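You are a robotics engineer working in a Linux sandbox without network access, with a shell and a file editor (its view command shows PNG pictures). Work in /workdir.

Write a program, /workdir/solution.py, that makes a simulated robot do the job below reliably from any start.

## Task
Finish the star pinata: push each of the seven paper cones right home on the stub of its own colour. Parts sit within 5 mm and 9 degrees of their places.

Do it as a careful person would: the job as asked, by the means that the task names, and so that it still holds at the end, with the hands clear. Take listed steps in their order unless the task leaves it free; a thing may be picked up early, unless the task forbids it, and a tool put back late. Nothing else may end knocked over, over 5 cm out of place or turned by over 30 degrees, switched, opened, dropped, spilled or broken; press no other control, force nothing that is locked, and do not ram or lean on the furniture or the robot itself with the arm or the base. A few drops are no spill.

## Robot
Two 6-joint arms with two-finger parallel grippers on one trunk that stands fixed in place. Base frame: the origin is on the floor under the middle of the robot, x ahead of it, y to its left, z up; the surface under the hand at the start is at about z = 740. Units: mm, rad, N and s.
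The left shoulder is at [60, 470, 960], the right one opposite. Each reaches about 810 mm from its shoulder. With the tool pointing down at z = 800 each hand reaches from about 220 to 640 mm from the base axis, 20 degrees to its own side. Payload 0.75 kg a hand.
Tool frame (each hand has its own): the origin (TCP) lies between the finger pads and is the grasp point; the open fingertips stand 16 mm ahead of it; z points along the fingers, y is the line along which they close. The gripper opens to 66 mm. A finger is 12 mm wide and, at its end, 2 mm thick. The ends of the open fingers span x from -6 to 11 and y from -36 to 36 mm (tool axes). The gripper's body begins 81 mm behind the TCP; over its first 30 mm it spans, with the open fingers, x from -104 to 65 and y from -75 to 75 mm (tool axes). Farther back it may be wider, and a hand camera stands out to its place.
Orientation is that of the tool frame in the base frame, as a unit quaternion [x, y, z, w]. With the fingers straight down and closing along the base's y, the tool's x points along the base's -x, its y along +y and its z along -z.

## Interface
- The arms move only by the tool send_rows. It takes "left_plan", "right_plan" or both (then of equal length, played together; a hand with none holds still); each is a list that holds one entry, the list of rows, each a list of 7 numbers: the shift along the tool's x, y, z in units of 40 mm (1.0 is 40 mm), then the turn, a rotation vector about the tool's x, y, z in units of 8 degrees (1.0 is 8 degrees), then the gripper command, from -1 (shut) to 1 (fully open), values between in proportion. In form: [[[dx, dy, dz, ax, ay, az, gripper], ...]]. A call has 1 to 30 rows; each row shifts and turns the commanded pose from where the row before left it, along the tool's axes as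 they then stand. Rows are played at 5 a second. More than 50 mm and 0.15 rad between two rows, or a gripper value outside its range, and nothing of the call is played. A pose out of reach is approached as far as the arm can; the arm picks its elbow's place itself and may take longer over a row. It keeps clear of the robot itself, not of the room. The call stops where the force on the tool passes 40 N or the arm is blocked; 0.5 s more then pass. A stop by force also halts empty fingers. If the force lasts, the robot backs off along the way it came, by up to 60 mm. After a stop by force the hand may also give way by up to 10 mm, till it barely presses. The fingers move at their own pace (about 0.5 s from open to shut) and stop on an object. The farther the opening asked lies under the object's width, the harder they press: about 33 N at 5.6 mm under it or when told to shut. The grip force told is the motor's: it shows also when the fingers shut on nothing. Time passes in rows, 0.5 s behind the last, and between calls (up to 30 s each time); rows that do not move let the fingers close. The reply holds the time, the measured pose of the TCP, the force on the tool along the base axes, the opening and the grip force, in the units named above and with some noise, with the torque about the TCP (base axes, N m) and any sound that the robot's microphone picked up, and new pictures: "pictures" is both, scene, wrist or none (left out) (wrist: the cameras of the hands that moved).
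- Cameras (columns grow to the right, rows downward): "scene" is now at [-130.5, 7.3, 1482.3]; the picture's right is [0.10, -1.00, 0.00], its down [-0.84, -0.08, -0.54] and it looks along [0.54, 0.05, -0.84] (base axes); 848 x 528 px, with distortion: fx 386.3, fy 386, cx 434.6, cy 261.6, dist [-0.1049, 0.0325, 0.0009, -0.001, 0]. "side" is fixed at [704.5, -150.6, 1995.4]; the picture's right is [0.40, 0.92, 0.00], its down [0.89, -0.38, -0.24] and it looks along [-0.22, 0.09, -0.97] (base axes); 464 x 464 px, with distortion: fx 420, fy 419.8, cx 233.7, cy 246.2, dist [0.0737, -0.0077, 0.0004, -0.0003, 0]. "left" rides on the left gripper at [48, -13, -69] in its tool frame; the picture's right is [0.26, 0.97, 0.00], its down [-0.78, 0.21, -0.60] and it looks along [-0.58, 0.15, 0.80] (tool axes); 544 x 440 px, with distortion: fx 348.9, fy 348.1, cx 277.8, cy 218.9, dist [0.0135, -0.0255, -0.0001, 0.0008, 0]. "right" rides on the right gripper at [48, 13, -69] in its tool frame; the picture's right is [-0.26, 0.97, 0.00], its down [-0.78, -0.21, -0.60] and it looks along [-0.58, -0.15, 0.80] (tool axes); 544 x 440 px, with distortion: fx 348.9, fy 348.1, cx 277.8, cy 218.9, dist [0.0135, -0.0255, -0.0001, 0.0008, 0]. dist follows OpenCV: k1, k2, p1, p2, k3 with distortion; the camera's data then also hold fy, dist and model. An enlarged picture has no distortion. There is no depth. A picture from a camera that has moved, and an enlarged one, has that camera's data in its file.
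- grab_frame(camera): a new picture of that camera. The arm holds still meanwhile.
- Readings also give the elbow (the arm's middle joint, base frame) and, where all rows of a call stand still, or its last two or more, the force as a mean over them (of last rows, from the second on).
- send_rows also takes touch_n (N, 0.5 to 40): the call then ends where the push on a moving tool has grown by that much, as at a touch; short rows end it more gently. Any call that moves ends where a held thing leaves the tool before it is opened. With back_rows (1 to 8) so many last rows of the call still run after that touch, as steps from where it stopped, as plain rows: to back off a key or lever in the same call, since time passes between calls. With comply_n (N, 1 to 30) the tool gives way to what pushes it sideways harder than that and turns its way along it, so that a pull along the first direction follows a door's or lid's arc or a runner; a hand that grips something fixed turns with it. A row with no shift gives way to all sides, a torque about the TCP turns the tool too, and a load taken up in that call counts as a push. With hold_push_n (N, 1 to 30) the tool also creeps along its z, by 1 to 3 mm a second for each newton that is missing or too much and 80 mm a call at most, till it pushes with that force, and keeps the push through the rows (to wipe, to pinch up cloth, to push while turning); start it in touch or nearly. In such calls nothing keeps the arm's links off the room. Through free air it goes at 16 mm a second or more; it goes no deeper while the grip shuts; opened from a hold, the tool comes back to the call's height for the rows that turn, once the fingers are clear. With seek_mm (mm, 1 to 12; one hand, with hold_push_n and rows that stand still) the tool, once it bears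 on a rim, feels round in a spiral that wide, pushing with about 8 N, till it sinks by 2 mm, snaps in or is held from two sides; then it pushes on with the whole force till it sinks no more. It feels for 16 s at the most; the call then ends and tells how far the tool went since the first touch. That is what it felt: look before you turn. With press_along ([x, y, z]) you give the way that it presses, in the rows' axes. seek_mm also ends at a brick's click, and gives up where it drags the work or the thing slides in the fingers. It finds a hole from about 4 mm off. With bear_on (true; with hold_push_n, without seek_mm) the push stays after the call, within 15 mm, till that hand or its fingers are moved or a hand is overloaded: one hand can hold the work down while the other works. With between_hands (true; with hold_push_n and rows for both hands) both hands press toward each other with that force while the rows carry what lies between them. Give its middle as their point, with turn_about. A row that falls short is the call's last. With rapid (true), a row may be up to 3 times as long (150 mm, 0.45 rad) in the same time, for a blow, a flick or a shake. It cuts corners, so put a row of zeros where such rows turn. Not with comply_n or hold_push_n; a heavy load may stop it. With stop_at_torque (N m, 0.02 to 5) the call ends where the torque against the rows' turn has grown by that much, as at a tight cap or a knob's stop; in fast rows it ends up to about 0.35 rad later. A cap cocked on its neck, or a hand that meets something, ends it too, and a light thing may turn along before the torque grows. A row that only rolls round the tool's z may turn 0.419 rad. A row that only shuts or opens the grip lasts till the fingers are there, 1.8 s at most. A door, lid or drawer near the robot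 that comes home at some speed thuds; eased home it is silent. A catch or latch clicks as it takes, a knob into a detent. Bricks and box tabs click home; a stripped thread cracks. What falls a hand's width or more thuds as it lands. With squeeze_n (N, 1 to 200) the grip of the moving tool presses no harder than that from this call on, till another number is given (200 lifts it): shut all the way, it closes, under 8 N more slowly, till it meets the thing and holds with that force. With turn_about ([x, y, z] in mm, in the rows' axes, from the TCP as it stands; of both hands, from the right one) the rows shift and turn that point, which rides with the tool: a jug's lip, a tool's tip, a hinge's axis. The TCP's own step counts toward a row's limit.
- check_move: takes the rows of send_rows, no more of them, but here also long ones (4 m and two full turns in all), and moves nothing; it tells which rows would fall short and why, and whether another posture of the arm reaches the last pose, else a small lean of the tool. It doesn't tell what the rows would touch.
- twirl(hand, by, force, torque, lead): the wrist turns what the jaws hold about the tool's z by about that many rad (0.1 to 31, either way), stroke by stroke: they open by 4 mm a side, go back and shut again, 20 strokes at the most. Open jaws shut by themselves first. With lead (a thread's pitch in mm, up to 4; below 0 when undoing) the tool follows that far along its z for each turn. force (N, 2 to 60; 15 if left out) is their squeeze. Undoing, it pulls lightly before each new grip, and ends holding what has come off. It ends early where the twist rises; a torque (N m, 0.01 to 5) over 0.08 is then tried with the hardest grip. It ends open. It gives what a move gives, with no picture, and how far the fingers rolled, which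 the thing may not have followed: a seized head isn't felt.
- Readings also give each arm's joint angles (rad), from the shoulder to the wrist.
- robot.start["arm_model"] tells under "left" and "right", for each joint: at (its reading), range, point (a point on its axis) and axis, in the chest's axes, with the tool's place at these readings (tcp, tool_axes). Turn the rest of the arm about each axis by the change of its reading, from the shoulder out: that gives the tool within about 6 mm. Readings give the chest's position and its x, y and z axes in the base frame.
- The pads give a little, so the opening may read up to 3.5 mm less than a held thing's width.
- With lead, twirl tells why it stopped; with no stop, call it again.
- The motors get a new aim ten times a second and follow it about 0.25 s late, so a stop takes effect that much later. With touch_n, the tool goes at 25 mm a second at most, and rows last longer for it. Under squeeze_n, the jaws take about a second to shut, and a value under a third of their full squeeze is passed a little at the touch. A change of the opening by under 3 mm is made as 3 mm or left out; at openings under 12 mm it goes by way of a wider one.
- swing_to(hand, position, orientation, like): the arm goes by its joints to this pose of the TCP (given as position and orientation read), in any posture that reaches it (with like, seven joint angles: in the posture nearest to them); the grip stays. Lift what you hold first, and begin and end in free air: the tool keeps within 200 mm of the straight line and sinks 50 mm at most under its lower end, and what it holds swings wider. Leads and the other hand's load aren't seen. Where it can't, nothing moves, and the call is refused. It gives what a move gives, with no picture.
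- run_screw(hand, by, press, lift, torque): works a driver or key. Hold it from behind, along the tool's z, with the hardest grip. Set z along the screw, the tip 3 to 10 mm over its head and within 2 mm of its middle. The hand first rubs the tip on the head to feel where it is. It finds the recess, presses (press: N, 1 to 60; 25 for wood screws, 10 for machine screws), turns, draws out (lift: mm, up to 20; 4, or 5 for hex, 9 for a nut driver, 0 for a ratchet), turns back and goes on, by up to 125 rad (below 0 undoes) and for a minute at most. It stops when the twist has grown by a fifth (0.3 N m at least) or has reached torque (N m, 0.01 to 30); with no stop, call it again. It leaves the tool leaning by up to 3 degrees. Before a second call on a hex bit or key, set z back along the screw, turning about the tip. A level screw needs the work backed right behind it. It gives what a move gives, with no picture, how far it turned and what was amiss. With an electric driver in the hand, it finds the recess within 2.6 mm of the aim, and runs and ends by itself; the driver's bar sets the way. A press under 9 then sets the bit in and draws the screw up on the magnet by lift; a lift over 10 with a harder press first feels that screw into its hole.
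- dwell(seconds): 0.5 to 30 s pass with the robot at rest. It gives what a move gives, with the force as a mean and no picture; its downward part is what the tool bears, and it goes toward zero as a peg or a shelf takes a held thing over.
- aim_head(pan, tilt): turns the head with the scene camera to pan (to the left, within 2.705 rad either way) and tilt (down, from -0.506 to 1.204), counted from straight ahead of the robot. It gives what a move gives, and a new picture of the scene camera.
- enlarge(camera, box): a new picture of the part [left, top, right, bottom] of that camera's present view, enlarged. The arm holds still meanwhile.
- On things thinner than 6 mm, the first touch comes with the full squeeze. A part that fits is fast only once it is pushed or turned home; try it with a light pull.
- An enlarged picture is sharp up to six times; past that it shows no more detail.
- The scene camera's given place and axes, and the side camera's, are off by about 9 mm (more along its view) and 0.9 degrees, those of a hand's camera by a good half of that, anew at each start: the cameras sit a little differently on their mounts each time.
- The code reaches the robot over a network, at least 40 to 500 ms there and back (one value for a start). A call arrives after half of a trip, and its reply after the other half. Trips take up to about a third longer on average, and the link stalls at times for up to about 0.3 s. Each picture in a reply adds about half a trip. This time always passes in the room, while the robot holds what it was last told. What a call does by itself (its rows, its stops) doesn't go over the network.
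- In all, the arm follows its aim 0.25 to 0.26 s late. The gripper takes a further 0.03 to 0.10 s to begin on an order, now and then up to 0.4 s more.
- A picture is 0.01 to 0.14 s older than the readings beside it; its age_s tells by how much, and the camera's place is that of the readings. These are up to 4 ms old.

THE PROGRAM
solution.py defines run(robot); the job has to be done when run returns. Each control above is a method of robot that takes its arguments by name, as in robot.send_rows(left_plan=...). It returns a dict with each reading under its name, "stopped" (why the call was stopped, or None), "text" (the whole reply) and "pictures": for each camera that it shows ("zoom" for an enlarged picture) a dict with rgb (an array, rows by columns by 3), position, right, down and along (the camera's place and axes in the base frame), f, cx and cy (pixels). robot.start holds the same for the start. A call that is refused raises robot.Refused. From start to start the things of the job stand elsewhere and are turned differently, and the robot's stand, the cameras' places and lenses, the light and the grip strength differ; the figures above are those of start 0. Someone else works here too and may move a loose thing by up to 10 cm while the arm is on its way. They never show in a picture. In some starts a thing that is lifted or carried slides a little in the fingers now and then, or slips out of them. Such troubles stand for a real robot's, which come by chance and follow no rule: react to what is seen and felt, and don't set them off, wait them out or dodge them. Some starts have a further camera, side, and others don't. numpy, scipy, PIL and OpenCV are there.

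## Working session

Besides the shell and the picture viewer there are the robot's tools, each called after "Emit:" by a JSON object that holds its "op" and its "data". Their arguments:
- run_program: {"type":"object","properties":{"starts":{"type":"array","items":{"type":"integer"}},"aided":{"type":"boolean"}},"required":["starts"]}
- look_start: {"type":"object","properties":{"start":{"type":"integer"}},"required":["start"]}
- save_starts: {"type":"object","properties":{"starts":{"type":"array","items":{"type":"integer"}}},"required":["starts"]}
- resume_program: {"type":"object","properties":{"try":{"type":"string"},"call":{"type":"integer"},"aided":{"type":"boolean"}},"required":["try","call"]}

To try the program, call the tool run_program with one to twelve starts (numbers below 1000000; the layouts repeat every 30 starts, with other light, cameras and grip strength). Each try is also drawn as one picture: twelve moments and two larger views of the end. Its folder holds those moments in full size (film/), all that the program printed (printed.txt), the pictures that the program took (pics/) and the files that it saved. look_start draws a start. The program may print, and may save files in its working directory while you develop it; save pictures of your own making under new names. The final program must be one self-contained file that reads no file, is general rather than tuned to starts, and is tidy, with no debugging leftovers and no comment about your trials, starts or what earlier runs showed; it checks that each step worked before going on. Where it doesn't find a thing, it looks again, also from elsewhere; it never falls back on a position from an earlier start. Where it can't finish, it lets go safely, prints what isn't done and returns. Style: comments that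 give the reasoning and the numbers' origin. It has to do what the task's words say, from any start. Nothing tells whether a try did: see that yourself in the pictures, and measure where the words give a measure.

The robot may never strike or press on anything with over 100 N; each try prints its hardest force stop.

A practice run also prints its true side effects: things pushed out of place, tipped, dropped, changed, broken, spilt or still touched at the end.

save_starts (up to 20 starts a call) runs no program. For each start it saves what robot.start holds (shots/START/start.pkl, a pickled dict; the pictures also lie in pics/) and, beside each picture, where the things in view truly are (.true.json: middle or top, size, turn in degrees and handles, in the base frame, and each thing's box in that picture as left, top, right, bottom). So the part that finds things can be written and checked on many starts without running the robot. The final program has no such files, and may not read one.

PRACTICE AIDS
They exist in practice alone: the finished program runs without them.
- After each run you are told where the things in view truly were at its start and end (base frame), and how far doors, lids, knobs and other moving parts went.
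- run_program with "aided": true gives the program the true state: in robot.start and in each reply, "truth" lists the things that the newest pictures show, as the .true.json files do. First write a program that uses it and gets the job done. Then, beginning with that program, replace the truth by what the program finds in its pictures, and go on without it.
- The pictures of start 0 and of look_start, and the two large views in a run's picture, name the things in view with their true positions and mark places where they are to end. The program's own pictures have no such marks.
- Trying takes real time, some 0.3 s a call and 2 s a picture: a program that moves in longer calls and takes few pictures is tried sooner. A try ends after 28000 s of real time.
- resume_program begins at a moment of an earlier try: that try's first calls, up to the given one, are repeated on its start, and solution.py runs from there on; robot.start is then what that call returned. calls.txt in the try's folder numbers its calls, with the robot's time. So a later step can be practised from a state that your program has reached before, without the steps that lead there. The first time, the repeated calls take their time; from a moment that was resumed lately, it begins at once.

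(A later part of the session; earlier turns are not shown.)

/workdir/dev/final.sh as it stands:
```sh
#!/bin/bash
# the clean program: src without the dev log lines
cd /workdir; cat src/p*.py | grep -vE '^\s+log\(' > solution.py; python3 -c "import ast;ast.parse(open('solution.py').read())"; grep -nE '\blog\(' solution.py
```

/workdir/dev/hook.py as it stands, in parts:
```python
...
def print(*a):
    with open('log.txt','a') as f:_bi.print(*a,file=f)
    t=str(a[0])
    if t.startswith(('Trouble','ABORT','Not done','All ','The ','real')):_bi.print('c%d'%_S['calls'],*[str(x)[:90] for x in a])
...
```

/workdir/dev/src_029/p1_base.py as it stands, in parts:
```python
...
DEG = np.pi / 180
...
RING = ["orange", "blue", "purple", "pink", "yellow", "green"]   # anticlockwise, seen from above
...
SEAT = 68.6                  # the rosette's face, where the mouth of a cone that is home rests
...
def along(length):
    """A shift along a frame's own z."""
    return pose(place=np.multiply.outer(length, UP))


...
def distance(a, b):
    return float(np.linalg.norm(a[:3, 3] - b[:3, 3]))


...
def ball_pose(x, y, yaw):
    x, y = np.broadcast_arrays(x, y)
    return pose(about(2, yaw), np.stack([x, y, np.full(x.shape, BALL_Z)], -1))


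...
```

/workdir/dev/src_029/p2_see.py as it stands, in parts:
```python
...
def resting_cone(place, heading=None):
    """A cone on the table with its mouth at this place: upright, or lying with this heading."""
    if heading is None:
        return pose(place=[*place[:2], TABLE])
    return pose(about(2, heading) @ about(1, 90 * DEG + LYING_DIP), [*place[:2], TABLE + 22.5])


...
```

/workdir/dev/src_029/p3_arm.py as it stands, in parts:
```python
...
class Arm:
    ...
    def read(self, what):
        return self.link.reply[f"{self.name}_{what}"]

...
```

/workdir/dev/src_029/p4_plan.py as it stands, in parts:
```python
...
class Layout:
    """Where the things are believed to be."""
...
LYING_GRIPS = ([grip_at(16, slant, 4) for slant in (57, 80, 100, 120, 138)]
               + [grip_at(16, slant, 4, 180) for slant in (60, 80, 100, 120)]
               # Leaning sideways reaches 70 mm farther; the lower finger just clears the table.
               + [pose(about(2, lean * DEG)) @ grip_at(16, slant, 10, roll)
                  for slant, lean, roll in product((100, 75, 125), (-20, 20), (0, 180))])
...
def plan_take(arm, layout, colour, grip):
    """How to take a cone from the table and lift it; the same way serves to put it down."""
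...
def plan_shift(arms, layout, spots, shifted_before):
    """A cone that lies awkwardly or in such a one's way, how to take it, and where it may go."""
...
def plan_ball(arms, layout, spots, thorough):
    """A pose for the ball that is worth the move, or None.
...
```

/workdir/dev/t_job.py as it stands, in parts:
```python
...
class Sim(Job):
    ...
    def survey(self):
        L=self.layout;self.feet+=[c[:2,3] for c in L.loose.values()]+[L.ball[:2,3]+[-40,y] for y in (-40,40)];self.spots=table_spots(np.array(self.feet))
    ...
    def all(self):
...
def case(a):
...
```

Emit:
{"op": "run_program", "data": {"starts": [102,103,105,107,108,110,111,112,113,115], "aided": true}}

```text
start 102: the program ran to its end; ended at 1357 s after 629 calls; force stops 0; side effects: pinata pink is still touched; picture: runs/030_start102/film.png
truly, at the start (base frame, mm): pinata ball middle [532.0, -101.0, 849.0], turned -109.0 degrees; paper cone middle [490.0, -464.0, 801.0], turned 67.0 degrees; paper cone middle [425.0, 275.0, 801.0], turned -66.0 degrees; paper cone middle [394.0, -421.0, 801.0], turned -176.0 degrees; paper cone middle [455.0, -280.0, 801.0], turned -19.0 degrees; paper cone middle [245.0, 244.0, 801.0], turned 77.0 degrees; paper cone middle [516.0, 280.0, 801.0], turned 32.0 degrees; paper cone middle [407.0, 204.0, 801.0], turned 99.0 degrees
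truly, at the end (base frame, mm): pinata ball middle [338.0, -38.0, 849.0], turned 150.0 degrees; paper cone middle [187.0, -45.0, 799.0], turned 47.0 degrees; paper cone middle [231.0, -101.0, 904.0], turned -87.0 degrees; paper cone middle [337.0, -161.0, 905.0], turned -5.0 degrees; paper cone middle [444.0, -100.0, 905.0], turned -91.0 degrees; paper cone middle [444.0, 23.0, 905.0], turned -132.0 degrees; paper cone middle [338.0, 84.0, 905.0], turned 177.0 degrees; paper cone middle [338.0, -39.0, 988.0], turned 149.0 degrees; steamer lid middle [445.0, 725.0, 766.0], turned -90.0 degrees; pinata leaflet middle [712.0, -482.0, 873.0], turned -81.0 degrees
c284 The cone is dropped at [ 198.  -47. 1044.]
c286 Trouble: dropped.
c287 The pink cone has slipped out.
c565 The cone is dropped at [460. 137. 987.]
c567 Trouble: dropped.
c569 The red cone has slipped out.
c629 Not done: these cones are not home: pink.
c629 real 1818 calls 629

start 103: the program ran to its end; ended at 1348 s after 628 calls; force stops 0; side effects: pinata green on the floor; pinata purple on the floor; picture: runs/030_start103/film.png
truly, at the start (base frame, mm): pinata ball middle [500.0, -42.0, 849.0], turned -145.0 degrees; paper cone middle [377.0, -502.0, 801.0], turned -158.0 degrees; paper cone middle [353.0, 262.0, 801.0], turned -112.0 degrees; paper cone middle [487.0, -392.0, 801.0], turned 113.0 degrees; paper cone middle [607.0, -428.0, 801.0], turned 26.0 degrees; paper cone middle [485.0, 200.0, 801.0], turned 75.0 degrees; paper cone middle [587.0, 305.0, 801.0], turned -114.0 degrees; paper cone middle [649.0, 138.0, 801.0], turned -116.0 degrees
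truly, at the end (base frame, mm): pinata ball middle [394.0, 12.0, 849.0], turned 149.0 degrees; paper cone middle [289.0, 75.0, 905.0], turned 42.0 degrees; paper cone middle [286.0, -48.0, 904.0], turned -130.0 degrees; paper cone middle [402.0, -271.0, 17.0], turned 99.0 degrees; paper cone middle [500.0, -51.0, 905.0], turned 79.0 degrees; paper cone middle [501.0, 71.0, 905.0], turned 114.0 degrees; paper cone middle [99.0, 237.0, 17.0], turned 71.0 degrees; paper cone middle [394.0, 11.0, 988.0], turned -107.0 degrees; steamer lid middle [545.0, 725.0, 766.0], turned -90.0 degrees
c165 The cone is dropped at [ 277. -120. 1017.]
c167 Trouble: dropped.
c168 The green cone has slipped out.
c409 The cone is dropped at [ 331.   98. 1064.]
c411 Trouble: dropped.
c412 The purple cone has slipped out.
c628 Not done: these cones are not home: green, purple.
c628 real 1578 calls 628

start 105: the program ran to its end; ended at 1312 s after 692 calls; force stops 0; side effects: none; picture: runs/030_start105/film.png
truly, at the start (base frame, mm): pinata ball middle [472.0, -76.0, 849.0], turned 31.0 degrees; paper cone middle [628.0, -403.0, 801.0], turned -18.0 degrees; paper cone middle [575.0, 219.0, 801.0], turned -138.0 degrees; paper cone middle [396.0, -355.0, 801.0], turned 11.0 degrees; paper cone middle [592.0, -250.0, 801.0], turned 59.0 degrees; paper cone middle [398.0, 147.0, 801.0], turned 56.0 degrees; paper cone middle [546.0, 333.0, 801.0], turned 79.0 degrees; paper cone middle [474.0, 121.0, 801.0], turned 16.0 degrees
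truly, at the end (base frame, mm): pinata ball middle [440.0, -58.0, 849.0], turned 106.0 degrees; paper cone middle [406.0, 61.0, 905.0], turned 19.0 degrees; paper cone middle [320.0, -28.0, 904.0], turned 78.0 degrees; paper cone middle [354.0, -146.0, 904.0], turned -49.0 degrees; paper cone middle [474.0, -175.0, 905.0], turned -22.0 degrees; paper cone middle [559.0, -87.0, 904.0], turned 53.0 degrees; paper cone middle [526.0, 30.0, 904.0], turned 106.0 degrees; paper cone middle [440.0, -58.0, 988.0], turned 55.0 degrees; steamer lid middle [545.0, 775.0, 766.0], turned -90.0 degrees
c215 The cone is dropped at [ 632. -223.  928.]
c217 Trouble: dropped.
c219 The orange cone has slipped out.
c286 Trouble: the pink cone does not go on its stub.
c692 All cones are home.
c692 real 1917 calls 692

start 107: the program ran to its end; ended at 1451 s after 742 calls; force stops 0; side effects: pinata red on the floor; picture: runs/030_start107/film.png
truly, at the start (base frame, mm): pinata ball middle [661.0, -105.0, 849.0], turned 166.0 degrees; paper cone middle [396.0, -510.0, 801.0], turned -54.0 degrees; paper cone middle [405.0, 112.0, 801.0], turned 61.0 degrees; paper cone middle [438.0, -273.0, 801.0], turned 64.0 degrees; paper cone middle [517.0, -270.0, 801.0], turned -49.0 degrees; paper cone middle [426.0, -99.0, 801.0], turned 162.0 degrees; paper cone middle [646.0, 79.0, 801.0], turned -177.0 degrees; paper cone middle [507.0, 131.0, 801.0], turned -134.0 degrees
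truly, at the end (base frame, mm): pinata ball middle [442.0, -113.0, 849.0], turned -103.0 degrees; paper cone middle [414.0, -231.0, 906.0], turned -23.0 degrees; paper cone middle [532.0, -196.0, 904.0], turned 1.0 degrees; paper cone middle [560.0, -76.0, 904.0], turned 68.0 degrees; paper cone middle [469.0, 8.0, 904.0], turned 57.0 degrees; paper cone middle [351.0, -28.0, 904.0], turned -3.0 degrees; paper cone middle [596.0, 92.0, 757.0], turned 154.0 degrees; paper cone middle [608.0, 638.0, 17.0], turned 112.0 degrees; steamer lid middle [495.0, 675.0, 766.0], turned -90.0 degrees
c520 The cone is dropped at [623. 373. 964.]
c522 Trouble: dropped.
c523 The red cone has slipped out.
c666 The cone is dropped at [572.  10. 995.]
c668 Trouble: dropped.
c669 The purple cone has slipped out.
c742 Not done: these cones are not home: purple, red.
c742 real 1844 calls 742

start 108: the program ran to its end; ended at 1550 s after 766 calls; force stops 0; side effects: none; picture: runs/030_start108/film.png
truly, at the start (base frame, mm): pinata ball middle [475.0, -48.0, 849.0], turned 26.0 degrees; paper cone middle [402.0, -403.0, 801.0], turned 126.0 degrees; paper cone middle [424.0, 214.0, 801.0], turned -17.0 degrees; paper cone middle [381.0, -241.0, 801.0], turned -15.0 degrees; paper cone middle [520.0, -290.0, 801.0], turned 39.0 degrees; paper cone middle [423.0, 296.0, 801.0], turned -10.0 degrees; paper cone middle [630.0, 302.0, 801.0], turned 65.0 degrees; paper cone middle [679.0, 151.0, 801.0], turned 82.0 degrees
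truly, at the end (base frame, mm): pinata ball middle [341.0, -51.0, 849.0], turned -88.0 degrees; paper cone middle [344.0, -174.0, 904.0], turned -21.0 degrees; paper cone middle [450.0, -108.0, 904.0], turned -13.0 degrees; paper cone middle [446.0, 15.0, 904.0], turned -37.0 degrees; paper cone middle [337.0, 73.0, 904.0], turned 66.0 degrees; paper cone middle [233.0, 7.0, 905.0], turned 75.0 degrees; paper cone middle [236.0, -116.0, 904.0], turned -62.0 degrees; paper cone middle [341.0, -50.0, 988.0], turned 47.0 degrees
c497 The cone is dropped at [409. 107. 980.]
c499 Trouble: dropped.
c500 The blue cone has slipped out.
c550 The cone is dropped at [ 254.  -28. 1011.]
c552 Trouble: dropped.
c553 The blue cone has slipped out.
c602 Trouble: the right arm fell short: out of reach.
c766 All cones are home.
c766 real 2055 calls 766

start 110: the program ran to its end; ended at 1261 s after 656 calls; force stops 0; side effects: pinata green on the floor; picture: runs/030_start110/film.png
truly, at the start (base frame, mm): pinata ball middle [538.0, -164.0, 849.0], turned -10.0 degrees; paper cone middle [471.0, -534.0, 801.0], turned 97.0 degrees; paper cone middle [372.0, 305.0, 801.0], turned -127.0 degrees; paper cone middle [355.0, -418.0, 801.0], turned -72.0 degrees; paper cone middle [451.0, -330.0, 801.0], turned 1.0 degrees; paper cone middle [457.0, 223.0, 801.0], turned 53.0 degrees; paper cone middle [697.0, 193.0, 801.0], turned 113.0 degrees; paper cone middle [387.0, 97.0, 801.0], turned 150.0 degrees
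truly, at the end (base frame, mm): pinata ball middle [408.0, -86.0, 849.0], turned 178.0 degrees; paper cone middle [284.0, -82.0, 904.0], turned -104.0 degrees; paper cone middle [342.0, -190.0, 904.0], turned -164.0 degrees; paper cone middle [-80.0, -390.0, 61.0], turned -81.0 degrees; paper cone middle [531.0, -91.0, 904.0], turned 18.0 degrees; paper cone middle [473.0, 17.0, 905.0], turned 105.0 degrees; paper cone middle [351.0, 24.0, 904.0], turned -143.0 degrees; paper cone middle [408.0, -86.0, 988.0], turned -147.0 degrees; steamer lid middle [495.0, 775.0, 766.0], turned -90.0 degrees
c200 The cone is dropped at [ 357. -415.  889.]
c202 Trouble: dropped.
c204 The green cone has slipped out.
c232 The cone is dropped at [ 313. -142. 1008.]
c234 Trouble: dropped.
c235 The green cone has slipped out.
c656 Not done: these cones are not home: green.
c656 real 1576 calls 656

start 111: the program ran to its end; ended at 1123 s after 593 calls; force stops 0; side effects: none; picture: runs/030_start111/film.png
truly, at the start (base frame, mm): pinata ball middle [328.0, -30.0, 849.0], turned 28.0 degrees; paper cone middle [339.0, -342.0, 801.0], turned -23.0 degrees; paper cone middle [511.0, 342.0, 801.0], turned -80.0 degrees; paper cone middle [346.0, -256.0, 801.0], turned -148.0 degrees; paper cone middle [419.0, -350.0, 801.0], turned -15.0 degrees; paper cone middle [342.0, 158.0, 801.0], turned 171.0 degrees; paper cone middle [605.0, 225.0, 801.0], turned -167.0 degrees; paper cone middle [455.0, 172.0, 801.0], turned -140.0 degrees
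truly, at the end (base frame, mm): pinata ball middle [353.0, -91.0, 849.0], turned 149.0 degrees; paper cone middle [247.0, -27.0, 904.0], turned 36.0 degrees; paper cone middle [245.0, -150.0, 904.0], turned -106.0 degrees; paper cone middle [350.0, -214.0, 904.0], turned -113.0 degrees; paper cone middle [457.0, -153.0, 906.0], turned 54.0 degrees; paper cone middle [460.0, -31.0, 904.0], turned -100.0 degrees; paper cone middle [355.0, 33.0, 904.0], turned -15.0 degrees; paper cone middle [353.0, -91.0, 988.0], turned -141.0 degrees; steamer lid middle [395.0, 775.0, 766.0], turned -90.0 degrees; pinata leaflet middle [644.0, -394.0, 873.0], turned -78.0 degrees
c162 The cone is dropped at [ 409. -330.  906.]
c164 Trouble: dropped.
c165 The orange cone has slipped out.
c246 The cone is dropped at [ 374. -182.  965.]
c248 Trouble: dropped.
c249 The orange cone has slipped out.
c330 Trouble: the left arm fell short: out of reach.
c593 All cones are home.
c593 real 1571 calls 593

start 112: the program ran to its end; ended at 1125 s after 627 calls; force stops 0; side effects: none; picture: runs/030_start112/film.png
truly, at the start (base frame, mm): pinata ball middle [526.0, -68.0, 849.0], turned 70.0 degrees; paper cone middle [543.0, -470.0, 801.0], turned 121.0 degrees; paper cone middle [516.0, 305.0, 801.0], turned -6.0 degrees; paper cone middle [387.0, -259.0, 801.0], turned 169.0 degrees; paper cone middle [535.0, -315.0, 801.0], turned -112.0 degrees; paper cone middle [429.0, 174.0, 801.0], turned -169.0 degrees; paper cone middle [626.0, 178.0, 801.0], turned 88.0 degrees; paper cone middle [528.0, 185.0, 801.0], turned 164.0 degrees
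truly, at the end (base frame, mm): pinata ball middle [447.0, -22.0, 849.0], turned 166.0 degrees; paper cone middle [327.0, 8.0, 904.0], turned -102.0 degrees; paper cone middle [361.0, -111.0, 904.0], turned -49.0 degrees; paper cone middle [481.0, -140.0, 904.0], turned -89.0 degrees; paper cone middle [567.0, -51.0, 904.0], turned -115.0 degrees; paper cone middle [531.0, 67.0, 905.0], turned -54.0 degrees; paper cone middle [412.0, 96.0, 904.0], turned -152.0 degrees; paper cone middle [447.0, -23.0, 988.0], turned 151.0 degrees; steamer lid middle [545.0, 725.0, 766.0], turned -90.0 degrees
c169 The cone is dropped at [ 433. -177.  996.]
c171 Trouble: dropped.
c173 The green cone has slipped out.
c331 The cone is dropped at [625. 180. 878.]
c333 Trouble: dropped.
c334 The purple cone has slipped out.
c425 Trouble: the left arm fell short: out of reach.
c627 All cones are home.
c627 real 1608 calls 627

start 113: the program ran to its end; ended at 1410 s after 682 calls; force stops 0; side effects: none; picture: runs/030_start113/film.png
truly, at the start (base frame, mm): pinata ball middle [541.0, -51.0, 849.0], turned 0.0 degrees; paper cone middle [528.0, -419.0, 801.0], turned -84.0 degrees; paper cone middle [610.0, 410.0, 801.0], turned 140.0 degrees; paper cone middle [498.0, -277.0, 801.0], turned -130.0 degrees; paper cone middle [602.0, -375.0, 801.0], turned -87.0 degrees; paper cone middle [356.0, 103.0, 801.0], turned 69.0 degrees; paper cone middle [691.0, 322.0, 801.0], turned -73.0 degrees; paper cone middle [522.0, 327.0, 801.0], turned 94.0 degrees
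truly, at the end (base frame, mm): pinata ball middle [404.0, 89.0, 849.0], turned 78.0 degrees; paper cone middle [429.0, 210.0, 904.0], turned -47.0 degrees; paper cone middle [313.0, 172.0, 904.0], turned 31.0 degrees; paper cone middle [287.0, 51.0, 904.0], turned 72.0 degrees; paper cone middle [379.0, -31.0, 905.0], turned 151.0 degrees; paper cone middle [496.0, 8.0, 905.0], turned 56.0 degrees; paper cone middle [522.0, 127.0, 904.0], turned -63.0 degrees; paper cone middle [405.0, 89.0, 988.0], turned 102.0 degrees
c346 The cone is dropped at [ 518. -199. 1025.]
c348 Trouble: dropped.
c349 The orange cone has slipped out.
c682 All cones are home.
c682 real 1786 calls 682

start 115: the program ran to its end; ended at 1372 s after 668 calls; force stops 0; side effects: none; picture: runs/030_start115/film.png
truly, at the start (base frame, mm): pinata ball middle [452.0, -149.0, 849.0], turned -175.0 degrees; paper cone middle [597.0, -506.0, 801.0], turned 73.0 degrees; paper cone middle [526.0, 302.0, 801.0], turned 130.0 degrees; paper cone middle [433.0, -333.0, 801.0], turned 114.0 degrees; paper cone middle [667.0, -233.0, 801.0], turned 8.0 degrees; paper cone middle [398.0, 246.0, 801.0], turned -117.0 degrees; paper cone middle [655.0, 349.0, 801.0], turned -176.0 degrees; paper cone middle [555.0, 156.0, 801.0], turned -48.0 degrees
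truly, at the end (base frame, mm): pinata ball middle [412.0, -38.0, 849.0], turned 164.0 degrees; paper cone middle [293.0, -3.0, 904.0], turned 107.0 degrees; paper cone middle [323.0, -124.0, 904.0], turned 125.0 degrees; paper cone middle [442.0, -158.0, 904.0], turned -34.0 degrees; paper cone middle [530.0, -73.0, 904.0], turned 6.0 degrees; paper cone middle [500.0, 47.0, 904.0], turned -59.0 degrees; paper cone middle [382.0, 82.0, 904.0], turned -1.0 degrees; paper cone middle [411.0, -38.0, 988.0], turned -45.0 degrees; steamer lid middle [545.0, 775.0, 766.0], turned -90.0 degrees
c285 The cone is dropped at [ 320. -159. 1059.]
c287 Trouble: dropped.
c288 The pink cone has slipped out.
c314 The cone is dropped at [661. 314. 911.]
c316 Trouble: dropped.
c318 The purple cone has slipped out.
c668 All cones are home.
c668 real 1838 calls 668
```

```bash
cd /workdir; grep -nE 'SURVEY|plan|stroke|Trouble|The |Not done' runs/030_start107/log.txt | tail -14 | cut -c1-330; ls runs/030_start107/pics | tail -50 | grep png | tr '\n' ' '; grep -lE 'slipped|is empty' runs/0{1,2}*/log.txt runs/0{1,2}*/printed.txt 2>/dev/null
```

```text
333:c528 t981 SURVEY ball [581.1 -37.7] 125.5 loose pu(658,78) seated ye[-0.  -0.3  2.6][ 3.4 -0.5] gr[-0.5 -0.7  2.2][ 5.1 -0.9] or[-0.2 -0.7  3.3][2.3 2.2] pi[ 0.1 -0.   0.5][0.7 0.1] bl[0.1 0.2 1.6][ 3.6 -0.4] missing ['red'] leaf [ 887. -474.]
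335:c562 t1061 stroke left to [ 450. -120.] 75 22 [-41.1  35.4  69.1 -26.   24.7  30.9]
343:c589 t1114 SURVEY ball [ 452.4 -113.9] 92.7 loose pu(658,78) seated ye[0.  0.  2.3][ 3.4 -0.1] gr[-0.2 -0.6  2.5][ 4.5 -0.2] or[-0.3 -0.9  1.3][ 5.2 -0.7] pi[ 0.4 -0.1  0.5][2.  0.6] bl[ 0.  -0.6  2.9][2.7 0.5] missing ['red'] leaf [ 887. -474.]
345:c623 t1190 stroke right to [ 450. -120.] 75 25 [ 35.6  24.2  72.1   6.3  78.9 -59.2]
351:c641 t1216 SURVEY ball [ 450.6 -111.9] 76.9 loose pu(658,78) seated ye[ 0.1 -0.1  2.5][4.1 0.1] gr[-0.1 -0.7  2.7][ 4.4 -0.2] or[-0.4 -0.8  1.9][ 4.8 -0.5] pi[ 0.6 -0.   0.7][1.7 0.4] bl[ 0.1 -0.9  2.8][2.3 0.8] missing ['red'] leaf [ 887. -474.]
353:c652 t1238 plan purple left 9 [-39.5  51.8  73.3  58.9  17.6 -72. ]
358:The cone is dropped at [572.  10. 995.]
360:Trouble: dropped.
361:The purple cone has slipped out.
363:c675 t1286 SURVEY ball [ 450.6 -111.9] 76.9 loose puL65(585,37) seated ye[ 0.1 -0.   2.5][4.2 0.1] gr[-0.1 -0.6  2.7][ 4.4 -0.1] or[-0.4 -0.8  2. ][ 4.7 -0.3] pi[ 0.6 -0.   0.7][1.7 0.4] bl[ 0.1 -0.9  2.8][2.3 0.8] missing ['red'] leaf [ 887. -474.]
366:c719 t1390 SURVEY ball [ 450.6 -111.9] 76.9 loose puL65(585,37) seated ye[0.1 0.  2.5][4.2 0.1] gr[-0.1 -0.6  2.7][ 4.4 -0.1] or[-0.4 -0.8  2. ][ 4.7 -0.3] pi[ 0.6 -0.   0.7][1.7 0.4] bl[ 0.1 -0.9  2.8][2.3 0.8] missing ['red'] leaf [ 887. -474.]
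369:c730 t1420 SURVEY ball [ 450.7 -111.9] 76.8 loose puL65(585,37) seated ye[0.  0.1 2.4][4.3 0.1] gr[-0.1 -0.5  2.7][ 4.4 -0.1] or[-0.4 -0.8  2. ][ 4.8 -0.2] pi[ 0.6 -0.   0.7][1.7 0.4] bl[ 0.1 -0.9  2.8][2.4 1. ] missing ['red'] leaf [ 887. -474.]
372:c741 t1449 SURVEY ball [ 450.6 -111.9] 76.9 loose puL65(585,37) seated ye[ 0.1 -0.   2.5][4.2 0.1] gr[-0.1 -0.6  2.7][ 4.4 -0.2] or[-0.4 -0.8  2. ][ 4.6 -0.2] pi[ 0.6 -0.   0.7][1.7 0.4] bl[ 0.1 -0.9  2.8][2.4 0.8] missing ['red'] leaf [ 887. -474.]
374:Not done: these cones are not home: purple, red.
739_left.png 742_left.png 745_left.png 748_right.png 751_right.png 755_right.png 758_right.png 761_right.png 764_right.png 766_scene.png 767_zoom.png 768_zoom.png 769_scene.png 772_right.png 775_right.png 777_scene.png 778_zoom.png 779_zoom.png 780_scene.png 783_right.png 786_right.png 788_scene.png 789_zoom.png 790_zoom.png 791_scene.png runs/024_start27/log.txt
runs/024_start28/log.txt
runs/024_start29/log.txt
runs/024_start31/log.txt
runs/024_start32/log.txt
runs/024_start33/log.txt
runs/024_start34/log.txt
runs/024_start37/log.txt
runs/025_start68/log.txt
runs/024_start27/printed.txt
runs/024_start28/printed.txt
runs/024_start29/printed.txt
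runs/024_start31/printed.txt
runs/024_start32/printed.txt
runs/024_start33/printed.txt
runs/024_start34/printed.txt
runs/024_start37/printed.txt
runs/025_start68/printed.txt
```

View /workdir/runs/030_start107/pics/788_scene.png

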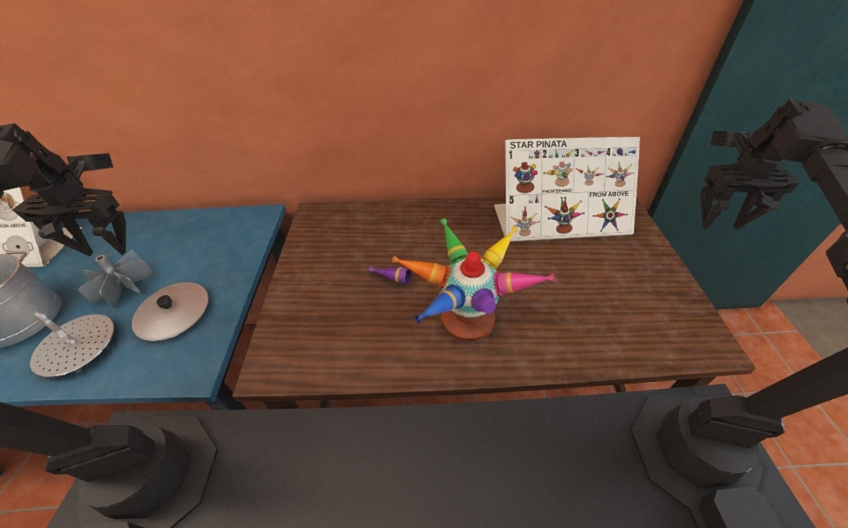

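```bash
cd /workdir; cat dev/t_job.py; grep -nE -B8 -A3 'slipped|is empty' runs/025_start68/log.txt | cut -c1-200 | head -40
```

```text
# the real Job.step with the moves stubbed out
import os;os.environ['OMP_NUM_THREADS']='1'
import sys,pickle,json,time,glob
exec(''.join(open(f).read() for f in sorted(glob.glob('/workdir/src/p[1-5]*.py'))))
np.set_printoptions(precision=0,suppress=True,linewidth=200)
names='pink yellow green orange blue purple red'.split()
def log(*a):pass
class R: pass
class Sim(Job):
    def __init__(self,s):
        r=R();r.start=pickle.load(open(f'/workdir/shots/{s}/start.pkl','rb'));Job.__init__(self,r)
        T=json.load(open(f'/workdir/shots/{s}/pics/000_side.true.json'))['things']
        C=[t for t in T if t['name']=='paper cone'];tb=T[0];p=r.start['pictures']['scene']
        self.layout=Layout(ball_pose(*tb['centre'][:2],(tb['yaw']+180)*DEG),{n:pose(place=t['centre'][:2]+[TABLE]) for n,t in zip(names,C)},leaflet=search_leaflet(View(p,given_camera(p)),0))
        for a in self.arms:a.sightings=[0,0]
        self.o='';self.takes=0;self.event=None
    def survey(self):
        L=self.layout;self.feet+=[c[:2,3] for c in L.loose.values()]+[L.ball[:2,3]+[-40,y] for y in (-40,40)];self.spots=table_spots(np.array(self.feet))
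    def search(self,c):return False
    def take(self,plan,colour):
        self.o+=f" {colour[:2]}{plan.arm.name[0].upper()}{plan.mark:.0f}";self.takes+=1
        cone=self.layout.loose.pop(colour)
        if self.event:self.event(self,colour,cone)
        plan.arm.held=inv(plan.grip);self.carried=Carried(colour,upright(cone),plan.grip);self.tries=0
    def put_on(self,plan):
        self.layout.seated[self.carried.colour]=along(SEAT);plan.arm.held=self.carried=None
    def put_down(self,arm,spots):
        c,st,g=self.carried;p=plan_leave(arm,self.layout,c,g,st,spots)
        if p is None:raise Trouble('no room')
        self.layout.loose[c]=p.frame;arm.held=self.carried=None;self.o+=f'>{p.frame[:2,3]}'
    def move_ball(self,plan,path):
        self.layout.ball=path[-1];self.o+=f' |{plan.arm.name[0]}{path[-1][:2,3]}{yaw_of(path[-1])/DEG:.0f}'
    def all(self):
        for k in range(40):
            try:
                self.survey()
                if not self.step():break
            except Trouble as t:self.o+=f' !{t}'
        else:self.o+=' LOOP'
        if self.layout.pending():self.o+=' STUCK '+str({c:round(ease_of_taking(self.arms,self.layout,c)) for c in self.layout.pending()})
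        return self.o
def case(a):
    kind,s=a;J=Sim(s%30);rng=np.random.default_rng(s);when=rng.integers(1,8);t0=time.time()
    def event(J,c,cone):
        if J.takes!=when:return
        lay=J.layout;others=lay.room()
        if kind=='ball':
            lay.loose[c]=cone
            for _ in range(100):
                a=rng.uniform(0,6.3);new=shifted(lay.ball,rng.uniform(40,100)*np.array([np.cos(a),np.sin(a),0]))
                if lay.room(star=False).clearance(placed(new,lay.star_beads()))>10 and new[0,3]>310:lay.ball=new;break
            raise Trouble(f'[ball {new[:2,3]}]')
        for _ in range(100):
            if kind=='move':
                a=rng.uniform(0,6.3);new=shifted(cone,rng.uniform(40,100)*np.array([np.cos(a),np.sin(a),0]))
            else:
                k=rng.uniform();new=resting_cone(cone[:2,3]*k+lay.ball[:2,3]*(1-k)+rng.normal(size=2)*50,rng.uniform(0,6.3))
            if others.clearance(placed(new,CONE_BEADS))>(15 if kind=='move' else 0) and new[0,3]>280:break
        lay.loose[c]=new;raise Trouble(f'[{new[:2,3]} {np.arctan2(new[1,2],new[0,2])/DEG:.0f}]')
    if kind!='plain':J.event=event
    return f'{s} {J.all()} {time.time()-t0:.0f}s'
if __name__=='__main__':
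    from multiprocessing import Pool
    with Pool(2) as p:
        for o in p.imap(case,[(sys.argv[1],int(s)) for s in sys.argv[2:]]):print(o,flush=True)
163-c261 t494 plan pink right 25 [-15.6  27.2 129.2 -55.9 -29.3  27.3]
164-c264 t507 see_cone pink 0.98 [4.5 2.9 0.6] [ 0.5 -1.6  0. ]
165-c267 t511 see_cone pink 0.98 [-0.6 -0.   0.9] [0.  0.5 0. ]
166-c270 t514 see_cone pink 0.98 [-0.1 -0.3  0.1] [-0.1  0.3  0. ]
167-c274 t524 see_held pink 0.91 [-1.1 -0.8 -0.8] [ 0.4 -0.1  0. ] gap 42.1
168-c276 heard: thud
169-FOLLOW right c 274 276 aligned True from [ -10.2   13.4  116.5 -102.5  -21.8   84.1] via [  7.1  13.4 108.    0.  -17.2  -4.8] [  7.1  13.4 108.    0.   17.2  -4.8] [ 73.2  13.4  75.4 -26.9  83.4 
170-Trouble: the right arm fell short: stopped in row 6 (right hand): the held thing left the tool; the commanded pose is now the measured one.
171:The pink cone has slipped out.
172-c281 t539 ball 0.8967032967032967
173-c285 t539 SURVEY ball [384.6 -60.6] -32.2 loose piL11(549,-260) pu(654,249) bl(334,102) re(430,241) seated ye[0.2 0.7 1.9][3.1 0.8] gr[0.2 0.4 1.4][2.8 0.3] or[0.1 0.  0.6][0.4 0.2] missing [] lea
174-c285 t539 plan purple left 25 [ -29.2   42.6   92.  -106.5  -28.9   76.1]
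```

```bash
cd /workdir; cat > /tmp/t1.py <<'E'
exec(open('/workdir/dev/t_job.py').read().split("def case(a)")[0])
J=Sim(17);J.survey();L=J.layout
J.layout=L=Layout(ball_pose(450.6,-111.9,76.9*DEG),{'purple':resting_cone([585,37],65*DEG)},{c:along(SEAT) for c in RING if c!='purple'},L.leaflet);J.survey()
for a in J.arms:
    print(a.name,distance(L.loose['purple'],a.shoulder),[round(plan_take(a,L,'purple',g).mark) for g in LYING_GRIPS])
    print('  alone',[round(plan_take(a,Layout(loose=L.loose,leaflet=L.leaflet),'purple',g).mark) for g in LYING_GRIPS])
print(plan_shift(J.arms,L,J.spots,[])[0])
t=plan_ball(J.arms,L,J.spots,True);print(t)
print(J.all())
E
time python3 /tmp/t1.py
```

```text
left 708.6376859862874 [-36, -26, -23, -27, -34, -33, -26, -24, -27, -25, -25, -25, -25, -15, -15, -29, -28, -30, -30, -29, -30]
  alone [-36, -26, -23, -27, -34, -33, -26, -24, -27, -25, -25, -25, -25, -15, -15, -29, -28, -30, -30, -29, -30]
right 756.0022288326933 [-33, -26, -24, -27, -35, -31, -25, -24, -27, -25, -25, -25, -25, -28, -28, -28, -28, -30, -31, -29, -30]
  alone [-33, -26, -24, -27, -35, -31, -25, -24, -27, -25, -25, -25, -25, -28, -28, -28, -28, -30, -31, -29, -30]
None
None
 STUCK {'purple': 0}
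real	0m22.486s
user	0m22.370s
sys	0m0.060s
```

```bash
cd /workdir; dev/final.sh; awk 'length>100' solution.py; python3 -m pyflakes solution.py 2>/dev/null; grep -nE 'open\(|truth|pickle|print\(' solution.py; tail -12 solution.py; md5sum solution.py; cp solution.py dev/solution_final1.py
```

```text
543:    for label in [k for k in np.argsort(np.abs(np.log(size / 2500))) if k and likely[k]][:4]:
641:    brightness = np.mean([np.log(p["rgb"].max(2) + 10.0) for p in pictures], 0)
1547:                print(f"The {self.carried.colour} cone has slipped out.")
2082:                print(f"Trouble: {trouble}.")
2092:    print(f"Not done: these cones are not home: {undone}." if undone else "All cones are home.")
            except Trouble as trouble:
                print(f"Trouble: {trouble}.")
                self.vary(self.arms[0].whim + 2)


def run(robot):
    job = Job(robot)
    job.repeat(job.advance, STEPS)
    job.repeat(job.clear_away, 5)
    undone = ", ".join(colour for colour in ORDER
                       if colour not in job.layout.seated or colour in job.layout.pending())
    print(f"Not done: these cones are not home: {undone}." if undone else "All cones are home.")
7628f882b0ff7615c869e45e46d28bd7  solution.py
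```

Emit:
{"op": "run_program", "data": {"starts": [1002,1003,1004,1005,1006,1007,1008,1009,1010,1011,1012,1013]}}

```text
start 1002: the program ran to its end; ended at 963 s after 494 calls; force stops 0; side effects: none; picture: runs/031_start1002/film.png
truly, at the start (base frame, mm): pinata ball middle [532.0, -101.0, 849.0], turned -109.0 degrees; paper cone middle [490.0, -464.0, 801.0], turned 67.0 degrees; paper cone middle [425.0, 275.0, 801.0], turned -66.0 degrees; paper cone middle [394.0, -421.0, 801.0], turned -176.0 degrees; paper cone middle [455.0, -280.0, 801.0], turned -19.0 degrees; paper cone middle [245.0, 244.0, 801.0], turned 77.0 degrees; paper cone middle [516.0, 280.0, 801.0], turned 32.0 degrees; paper cone middle [407.0, 204.0, 801.0], turned 99.0 degrees
truly, at the end (base frame, mm): pinata ball middle [330.0, -43.0, 849.0], turned 150.0 degrees; paper cone middle [224.0, 19.0, 904.0], turned 171.0 degrees; paper cone middle [224.0, -105.0, 904.0], turned -87.0 degrees; paper cone middle [331.0, -166.0, 904.0], turned 50.0 degrees; paper cone middle [437.0, -104.0, 904.0], turned -92.0 degrees; paper cone middle [436.0, 19.0, 905.0], turned -132.0 degrees; paper cone middle [330.0, 80.0, 905.0], turned 162.0 degrees; paper cone middle [330.0, -43.0, 988.0], turned 110.0 degrees; steamer lid middle [445.0, 725.0, 766.0], turned -90.0 degrees
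All cones are home.

start 1003: the program ran to its end; ended at 921 s after 491 calls; force stops 0; side effects: none; picture: runs/031_start1003/film.png
truly, at the start (base frame, mm): pinata ball middle [500.0, -42.0, 849.0], turned -145.0 degrees; paper cone middle [377.0, -502.0, 801.0], turned -158.0 degrees; paper cone middle [353.0, 262.0, 801.0], turned -112.0 degrees; paper cone middle [487.0, -392.0, 801.0], turned 113.0 degrees; paper cone middle [607.0, -428.0, 801.0], turned 26.0 degrees; paper cone middle [485.0, 200.0, 801.0], turned 75.0 degrees; paper cone middle [587.0, 305.0, 801.0], turned -114.0 degrees; paper cone middle [649.0, 138.0, 801.0], turned -116.0 degrees
truly, at the end (base frame, mm): pinata ball middle [389.0, 7.0, 849.0], turned 149.0 degrees; paper cone middle [283.0, 70.0, 904.0], turned 37.0 degrees; paper cone middle [282.0, -55.0, 904.0], turned -149.0 degrees; paper cone middle [386.0, -117.0, 904.0], turned 26.0 degrees; paper cone middle [495.0, -56.0, 904.0], turned 58.0 degrees; paper cone middle [496.0, 66.0, 905.0], turned 137.0 degrees; paper cone middle [390.0, 130.0, 904.0], turned -5.0 degrees; paper cone middle [389.0, 6.0, 988.0], turned -108.0 degrees; steamer lid middle [545.0, 725.0, 766.0], turned -90.0 degrees
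Trouble: the right arm fell short: out of reach.
All cones are home.

start 1004: the program ran to its end; ended at 1284 s after 557 calls; force stops 0; side effects: none; picture: runs/031_start1004/film.png
truly, at the start (base frame, mm): pinata ball middle [477.0, -239.0, 849.0], turned -108.0 degrees; paper cone middle [468.0, -542.0, 801.0], turned 165.0 degrees; paper cone middle [396.0, 187.0, 801.0], turned 8.0 degrees; paper cone middle [405.0, -448.0, 801.0], turned -142.0 degrees; paper cone middle [568.0, -442.0, 801.0], turned 180.0 degrees; paper cone middle [329.0, -1.0, 801.0], turned -71.0 degrees; paper cone middle [478.0, 124.0, 801.0], turned 45.0 degrees; paper cone middle [569.0, -57.0, 801.0], turned 90.0 degrees
truly, at the end (base frame, mm): pinata ball middle [457.0, 105.0, 849.0], turned -31.0 degrees; paper cone middle [562.0, 41.0, 904.0], turned 95.0 degrees; paper cone middle [565.0, 165.0, 904.0], turned 132.0 degrees; paper cone middle [458.0, 228.0, 904.0], turned -48.0 degrees; paper cone middle [351.0, 167.0, 904.0], turned 67.0 degrees; paper cone middle [350.0, 44.0, 905.0], turned -32.0 degrees; paper cone middle [455.0, -19.0, 904.0], turned -9.0 degrees; paper cone middle [457.0, 105.0, 988.0], turned 70.0 degrees; steamer lid middle [495.0, 675.0, 766.0], turned -90.0 degrees
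All cones are home.

start 1005: the program ran to its end; ended at 1191 s after 620 calls; force stops 0; side effects: none; picture: runs/031_start1005/film.png
truly, at the start (base frame, mm): pinata ball middle [472.0, -76.0, 849.0], turned 31.0 degrees; paper cone middle [628.0, -403.0, 801.0], turned -18.0 degrees; paper cone middle [575.0, 219.0, 801.0], turned -138.0 degrees; paper cone middle [395.0, -355.0, 801.0], turned 11.0 degrees; paper cone middle [591.0, -250.0, 801.0], turned 59.0 degrees; paper cone middle [398.0, 146.0, 801.0], turned 56.0 degrees; paper cone middle [547.0, 333.0, 801.0], turned 79.0 degrees; paper cone middle [474.0, 121.0, 801.0], turned 16.0 degrees
truly, at the end (base frame, mm): pinata ball middle [435.0, -33.0, 849.0], turned -143.0 degrees; paper cone middle [336.0, -107.0, 904.0], turned 129.0 degrees; paper cone middle [450.0, -156.0, 904.0], turned -169.0 degrees; paper cone middle [549.0, -81.0, 904.0], turned -63.0 degrees; paper cone middle [534.0, 41.0, 904.0], turned 117.0 degrees; paper cone middle [420.0, 89.0, 904.0], turned -156.0 degrees; paper cone middle [322.0, 16.0, 904.0], turned -142.0 degrees; paper cone middle [435.0, -34.0, 988.0], turned 78.0 degrees; steamer lid middle [545.0, 775.0, 766.0], turned -90.0 degrees
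Trouble: the blue stub is not before the cone.
All cones are home.

start 1006: the program ran to its end; ended at 1121 s after 496 calls; force stops 0; side effects: none; picture: runs/031_start1006/film.png
truly, at the start (base frame, mm): pinata ball middle [442.0, -130.0, 849.0], turned 128.0 degrees; paper cone middle [523.0, -502.0, 801.0], turned 54.0 degrees; paper cone middle [490.0, 312.0, 801.0], turned -58.0 degrees; paper cone middle [375.0, -376.0, 801.0], turned -50.0 degrees; paper cone middle [568.0, -399.0, 801.0], turned 49.0 degrees; paper cone middle [376.0, 244.0, 801.0], turned -110.0 degrees; paper cone middle [603.0, 285.0, 801.0], turned 134.0 degrees; paper cone middle [382.0, 59.0, 801.0], turned 80.0 degrees
truly, at the end (base frame, mm): pinata ball middle [429.0, -94.0, 849.0], turned -169.0 degrees; paper cone middle [307.0, -119.0, 904.0], turned -166.0 degrees; paper cone middle [390.0, -211.0, 904.0], turned -40.0 degrees; paper cone middle [511.0, -187.0, 904.0], turned 174.0 degrees; paper cone middle [549.0, -70.0, 904.0], turned 104.0 degrees; paper cone middle [467.0, 23.0, 904.0], turned -17.0 degrees; paper cone middle [347.0, -2.0, 904.0], turned -121.0 degrees; paper cone middle [428.0, -94.0, 988.0], turned 110.0 degrees; steamer lid middle [495.0, 725.0, 766.0], turned -90.0 degrees
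All cones are home.

start 1007: the program ran to its end; ended at 1442 s after 663 calls; force stops 0; side effects: none; picture: runs/031_start1007/film.png
truly, at the start (base frame, mm): pinata ball middle [661.0, -105.0, 849.0], turned 166.0 degrees; paper cone middle [396.0, -510.0, 801.0], turned -54.0 degrees; paper cone middle [405.0, 112.0, 801.0], turned 61.0 degrees; paper cone middle [438.0, -273.0, 801.0], turned 64.0 degrees; paper cone middle [517.0, -270.0, 801.0], turned -49.0 degrees; paper cone middle [426.0, -99.0, 801.0], turned 162.0 degrees; paper cone middle [646.0, 79.0, 801.0], turned -177.0 degrees; paper cone middle [507.0, 131.0, 801.0], turned -134.0 degrees
truly, at the end (base frame, mm): pinata ball middle [443.0, -59.0, 849.0], turned 133.0 degrees; paper cone middle [358.0, 31.0, 904.0], turned -147.0 degrees; paper cone middle [323.0, -86.0, 905.0], turned -79.0 degrees; paper cone middle [408.0, -177.0, 904.0], turned -65.0 degrees; paper cone middle [527.0, -149.0, 904.0], turned -145.0 degrees; paper cone middle [563.0, -31.0, 904.0], turned -94.0 degrees; paper cone middle [478.0, 59.0, 904.0], turned -158.0 degrees; paper cone middle [442.0, -59.0, 988.0], turned -132.0 degrees; steamer lid middle [495.0, 675.0, 766.0], turned -90.0 degrees
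All cones are home.

start 1008: the program ran to its end; ended at 1093 s after 589 calls; force stops 0; side effects: none; picture: runs/031_start1008/film.png
truly, at the start (base frame, mm): pinata ball middle [475.0, -48.0, 849.0], turned 26.0 degrees; paper cone middle [402.0, -403.0, 801.0], turned 126.0 degrees; paper cone middle [424.0, 214.0, 801.0], turned -17.0 degrees; paper cone middle [381.0, -241.0, 801.0], turned -15.0 degrees; paper cone middle [520.0, -290.0, 801.0], turned 39.0 degrees; paper cone middle [423.0, 296.0, 801.0], turned -10.0 degrees; paper cone middle [631.0, 302.0, 801.0], turned 65.0 degrees; paper cone middle [679.0, 151.0, 801.0], turned 82.0 degrees
truly, at the end (base frame, mm): pinata ball middle [455.0, -20.0, 849.0], turned -47.0 degrees; paper cone middle [538.0, -111.0, 904.0], turned 20.0 degrees; paper cone middle [575.0, 8.0, 904.0], turned 5.0 degrees; paper cone middle [492.0, 98.0, 904.0], turned 127.0 degrees; paper cone middle [371.0, 71.0, 904.0], turned 78.0 degrees; paper cone middle [335.0, -47.0, 905.0], turned -80.0 degrees; paper cone middle [418.0, -138.0, 904.0], turned -26.0 degrees; paper cone middle [455.0, -21.0, 988.0], turned 76.0 degrees
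Trouble: the right arm fell short: out of reach.
All cones are home.

start 1009: the program ran to its end; ended at 1289 s after 651 calls; force stops 0; side effects: none; picture: runs/031_start1009/film.png
truly, at the start (base frame, mm): pinata ball middle [537.0, -116.0, 849.0], turned -94.0 degrees; paper cone middle [366.0, -483.0, 801.0], turned -118.0 degrees; paper cone middle [339.0, 240.0, 801.0], turned 176.0 degrees; paper cone middle [412.0, -327.0, 801.0], turned 143.0 degrees; paper cone middle [450.0, -477.0, 801.0], turned 172.0 degrees; paper cone middle [340.0, -39.0, 801.0], turned 93.0 degrees; paper cone middle [584.0, 202.0, 801.0], turned 107.0 degrees; paper cone middle [376.0, 133.0, 801.0], turned 12.0 degrees
truly, at the end (base frame, mm): pinata ball middle [560.0, 53.0, 849.0], turned 2.0 degrees; paper cone middle [683.0, 57.0, 904.0], turned -86.0 degrees; paper cone middle [617.0, 162.0, 904.0], turned -17.0 degrees; paper cone middle [495.0, 158.0, 904.0], turned -84.0 degrees; paper cone middle [437.0, 49.0, 904.0], turned 119.0 degrees; paper cone middle [502.0, -55.0, 905.0], turned -41.0 degrees; paper cone middle [624.0, -52.0, 904.0], turned 41.0 degrees; paper cone middle [561.0, 53.0, 988.0], turned 42.0 degrees; steamer lid middle [445.0, 725.0, 766.0], turned -90.0 degrees
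Trouble: the blue cone does not go on its stub.
All cones are home.

start 1010: the program ran to its end; ended at 1193 s after 564 calls; force stops 0; side effects: none; picture: runs/031_start1010/film.png
truly, at the start (base frame, mm): pinata ball middle [538.0, -164.0, 849.0], turned -10.0 degrees; paper cone middle [471.0, -534.0, 801.0], turned 97.0 degrees; paper cone middle [372.0, 305.0, 801.0], turned -127.0 degrees; paper cone middle [355.0, -418.0, 801.0], turned -72.0 degrees; paper cone middle [451.0, -330.0, 801.0], turned 1.0 degrees; paper cone middle [457.0, 223.0, 801.0], turned 53.0 degrees; paper cone middle [697.0, 193.0, 801.0], turned 113.0 degrees; paper cone middle [387.0, 97.0, 801.0], turned 150.0 degrees
truly, at the end (base frame, mm): pinata ball middle [415.0, -87.0, 849.0], turned 179.0 degrees; paper cone middle [291.0, -84.0, 904.0], turned 97.0 degrees; paper cone middle [350.0, -192.0, 904.0], turned -175.0 degrees; paper cone middle [474.0, -195.0, 904.0], turned -159.0 degrees; paper cone middle [538.0, -90.0, 904.0], turned -2.0 degrees; paper cone middle [478.0, 17.0, 906.0], turned 116.0 degrees; paper cone middle [357.0, 22.0, 904.0], turned -143.0 degrees; paper cone middle [415.0, -87.0, 988.0], turned -144.0 degrees; steamer lid middle [495.0, 775.0, 766.0], turned -90.0 degrees
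Trouble: the right arm fell short: out of reach.
Trouble: the right arm fell short: stopped in row 8 (right hand): the held thing left the tool; the commanded pose is now the measured one.
The pink cone has slipped out.
All cones are home.

start 1011: the program ran to its end; ended at 909 s after 481 calls; force stops 0; side effects: none; picture: runs/031_start1011/film.png
truly, at the start (base frame, mm): pinata ball middle [328.0, -30.0, 849.0], turned 28.0 degrees; paper cone middle [339.0, -342.0, 801.0], turned -23.0 degrees; paper cone middle [511.0, 342.0, 801.0], turned -80.0 degrees; paper cone middle [346.0, -256.0, 801.0], turned -148.0 degrees; paper cone middle [419.0, -350.0, 801.0], turned -15.0 degrees; paper cone middle [341.0, 158.0, 801.0], turned 171.0 degrees; paper cone middle [605.0, 225.0, 801.0], turned -167.0 degrees; paper cone middle [455.0, 172.0, 801.0], turned -140.0 degrees
truly, at the end (base frame, mm): pinata ball middle [323.0, -34.0, 849.0], turned 161.0 degrees; paper cone middle [207.0, 7.0, 904.0], turned 56.0 degrees; paper cone middle [230.0, -115.0, 904.0], turned -118.0 degrees; paper cone middle [346.0, -154.0, 904.0], turned -12.0 degrees; paper cone middle [440.0, -73.0, 904.0], turned -111.0 degrees; paper cone middle [415.0, 46.0, 905.0], turned -64.0 degrees; paper cone middle [300.0, 88.0, 904.0], turned -25.0 degrees; paper cone middle [322.0, -34.0, 988.0], turned -129.0 degrees; steamer lid middle [395.0, 775.0, 766.0], turned -90.0 degrees; pinata leaflet middle [644.0, -394.0, 873.0], turned -78.0 degrees
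All cones are home.

start 1012: the program ran to its end; ended at 1152 s after 552 calls; force stops 0; side effects: none; picture: runs/031_start1012/film.png
truly, at the start (base frame, mm): pinata ball middle [526.0, -68.0, 849.0], turned 70.0 degrees; paper cone middle [543.0, -470.0, 801.0], turned 121.0 degrees; paper cone middle [516.0, 305.0, 801.0], turned -6.0 degrees; paper cone middle [387.0, -259.0, 801.0], turned 169.0 degrees; paper cone middle [535.0, -315.0, 801.0], turned -112.0 degrees; paper cone middle [429.0, 174.0, 801.0], turned -169.0 degrees; paper cone middle [626.0, 178.0, 801.0], turned 88.0 degrees; paper cone middle [528.0, 185.0, 801.0], turned 164.0 degrees
truly, at the end (base frame, mm): pinata ball middle [453.0, -75.0, 849.0], turned 180.0 degrees; paper cone middle [330.0, -74.0, 904.0], turned -88.0 degrees; paper cone middle [391.0, -182.0, 904.0], turned -36.0 degrees; paper cone middle [515.0, -182.0, 904.0], turned 16.0 degrees; paper cone middle [577.0, -75.0, 904.0], turned -82.0 degrees; paper cone middle [515.0, 30.0, 905.0], turned -163.0 degrees; paper cone middle [391.0, 31.0, 904.0], turned -135.0 degrees; paper cone middle [454.0, -76.0, 988.0], turned 166.0 degrees; steamer lid middle [545.0, 725.0, 766.0], turned -90.0 degrees
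Trouble: the red cone does not go on its stub.
All cones are home.

start 1013: the program ran to its end; ended at 1290 s after 573 calls; force stops 0; side effects: none; picture: runs/031_start1013/film.png
truly, at the start (base frame, mm): pinata ball middle [541.0, -51.0, 849.0], turned 0.0 degrees; paper cone middle [529.0, -419.0, 801.0], turned -84.0 degrees; paper cone middle [610.0, 410.0, 801.0], turned 140.0 degrees; paper cone middle [498.0, -277.0, 801.0], turned -130.0 degrees; paper cone middle [602.0, -375.0, 801.0], turned -87.0 degrees; paper cone middle [356.0, 103.0, 801.0], turned 69.0 degrees; paper cone middle [691.0, 323.0, 801.0], turned -73.0 degrees; paper cone middle [522.0, 327.0, 801.0], turned 94.0 degrees; steamer lid middle [545.0, 825.0, 766.0], turned -90.0 degrees; steamer rack middle [435.0, 1020.0, 814.0], turned -90.0 degrees
truly, at the end (base frame, mm): pinata ball middle [418.0, -92.0, 849.0], turned -168.0 degrees; paper cone middle [297.0, -117.0, 904.0], turned 74.0 degrees; paper cone middle [379.0, -209.0, 904.0], turned 141.0 degrees; paper cone middle [500.0, -184.0, 904.0], turned 174.0 degrees; paper cone middle [539.0, -68.0, 904.0], turned -77.0 degrees; paper cone middle [457.0, 25.0, 904.0], turned 164.0 degrees; paper cone middle [337.0, 1.0, 904.0], turned 51.0 degrees; paper cone middle [418.0, -92.0, 988.0], turned 75.0 degrees
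All cones are home.
```

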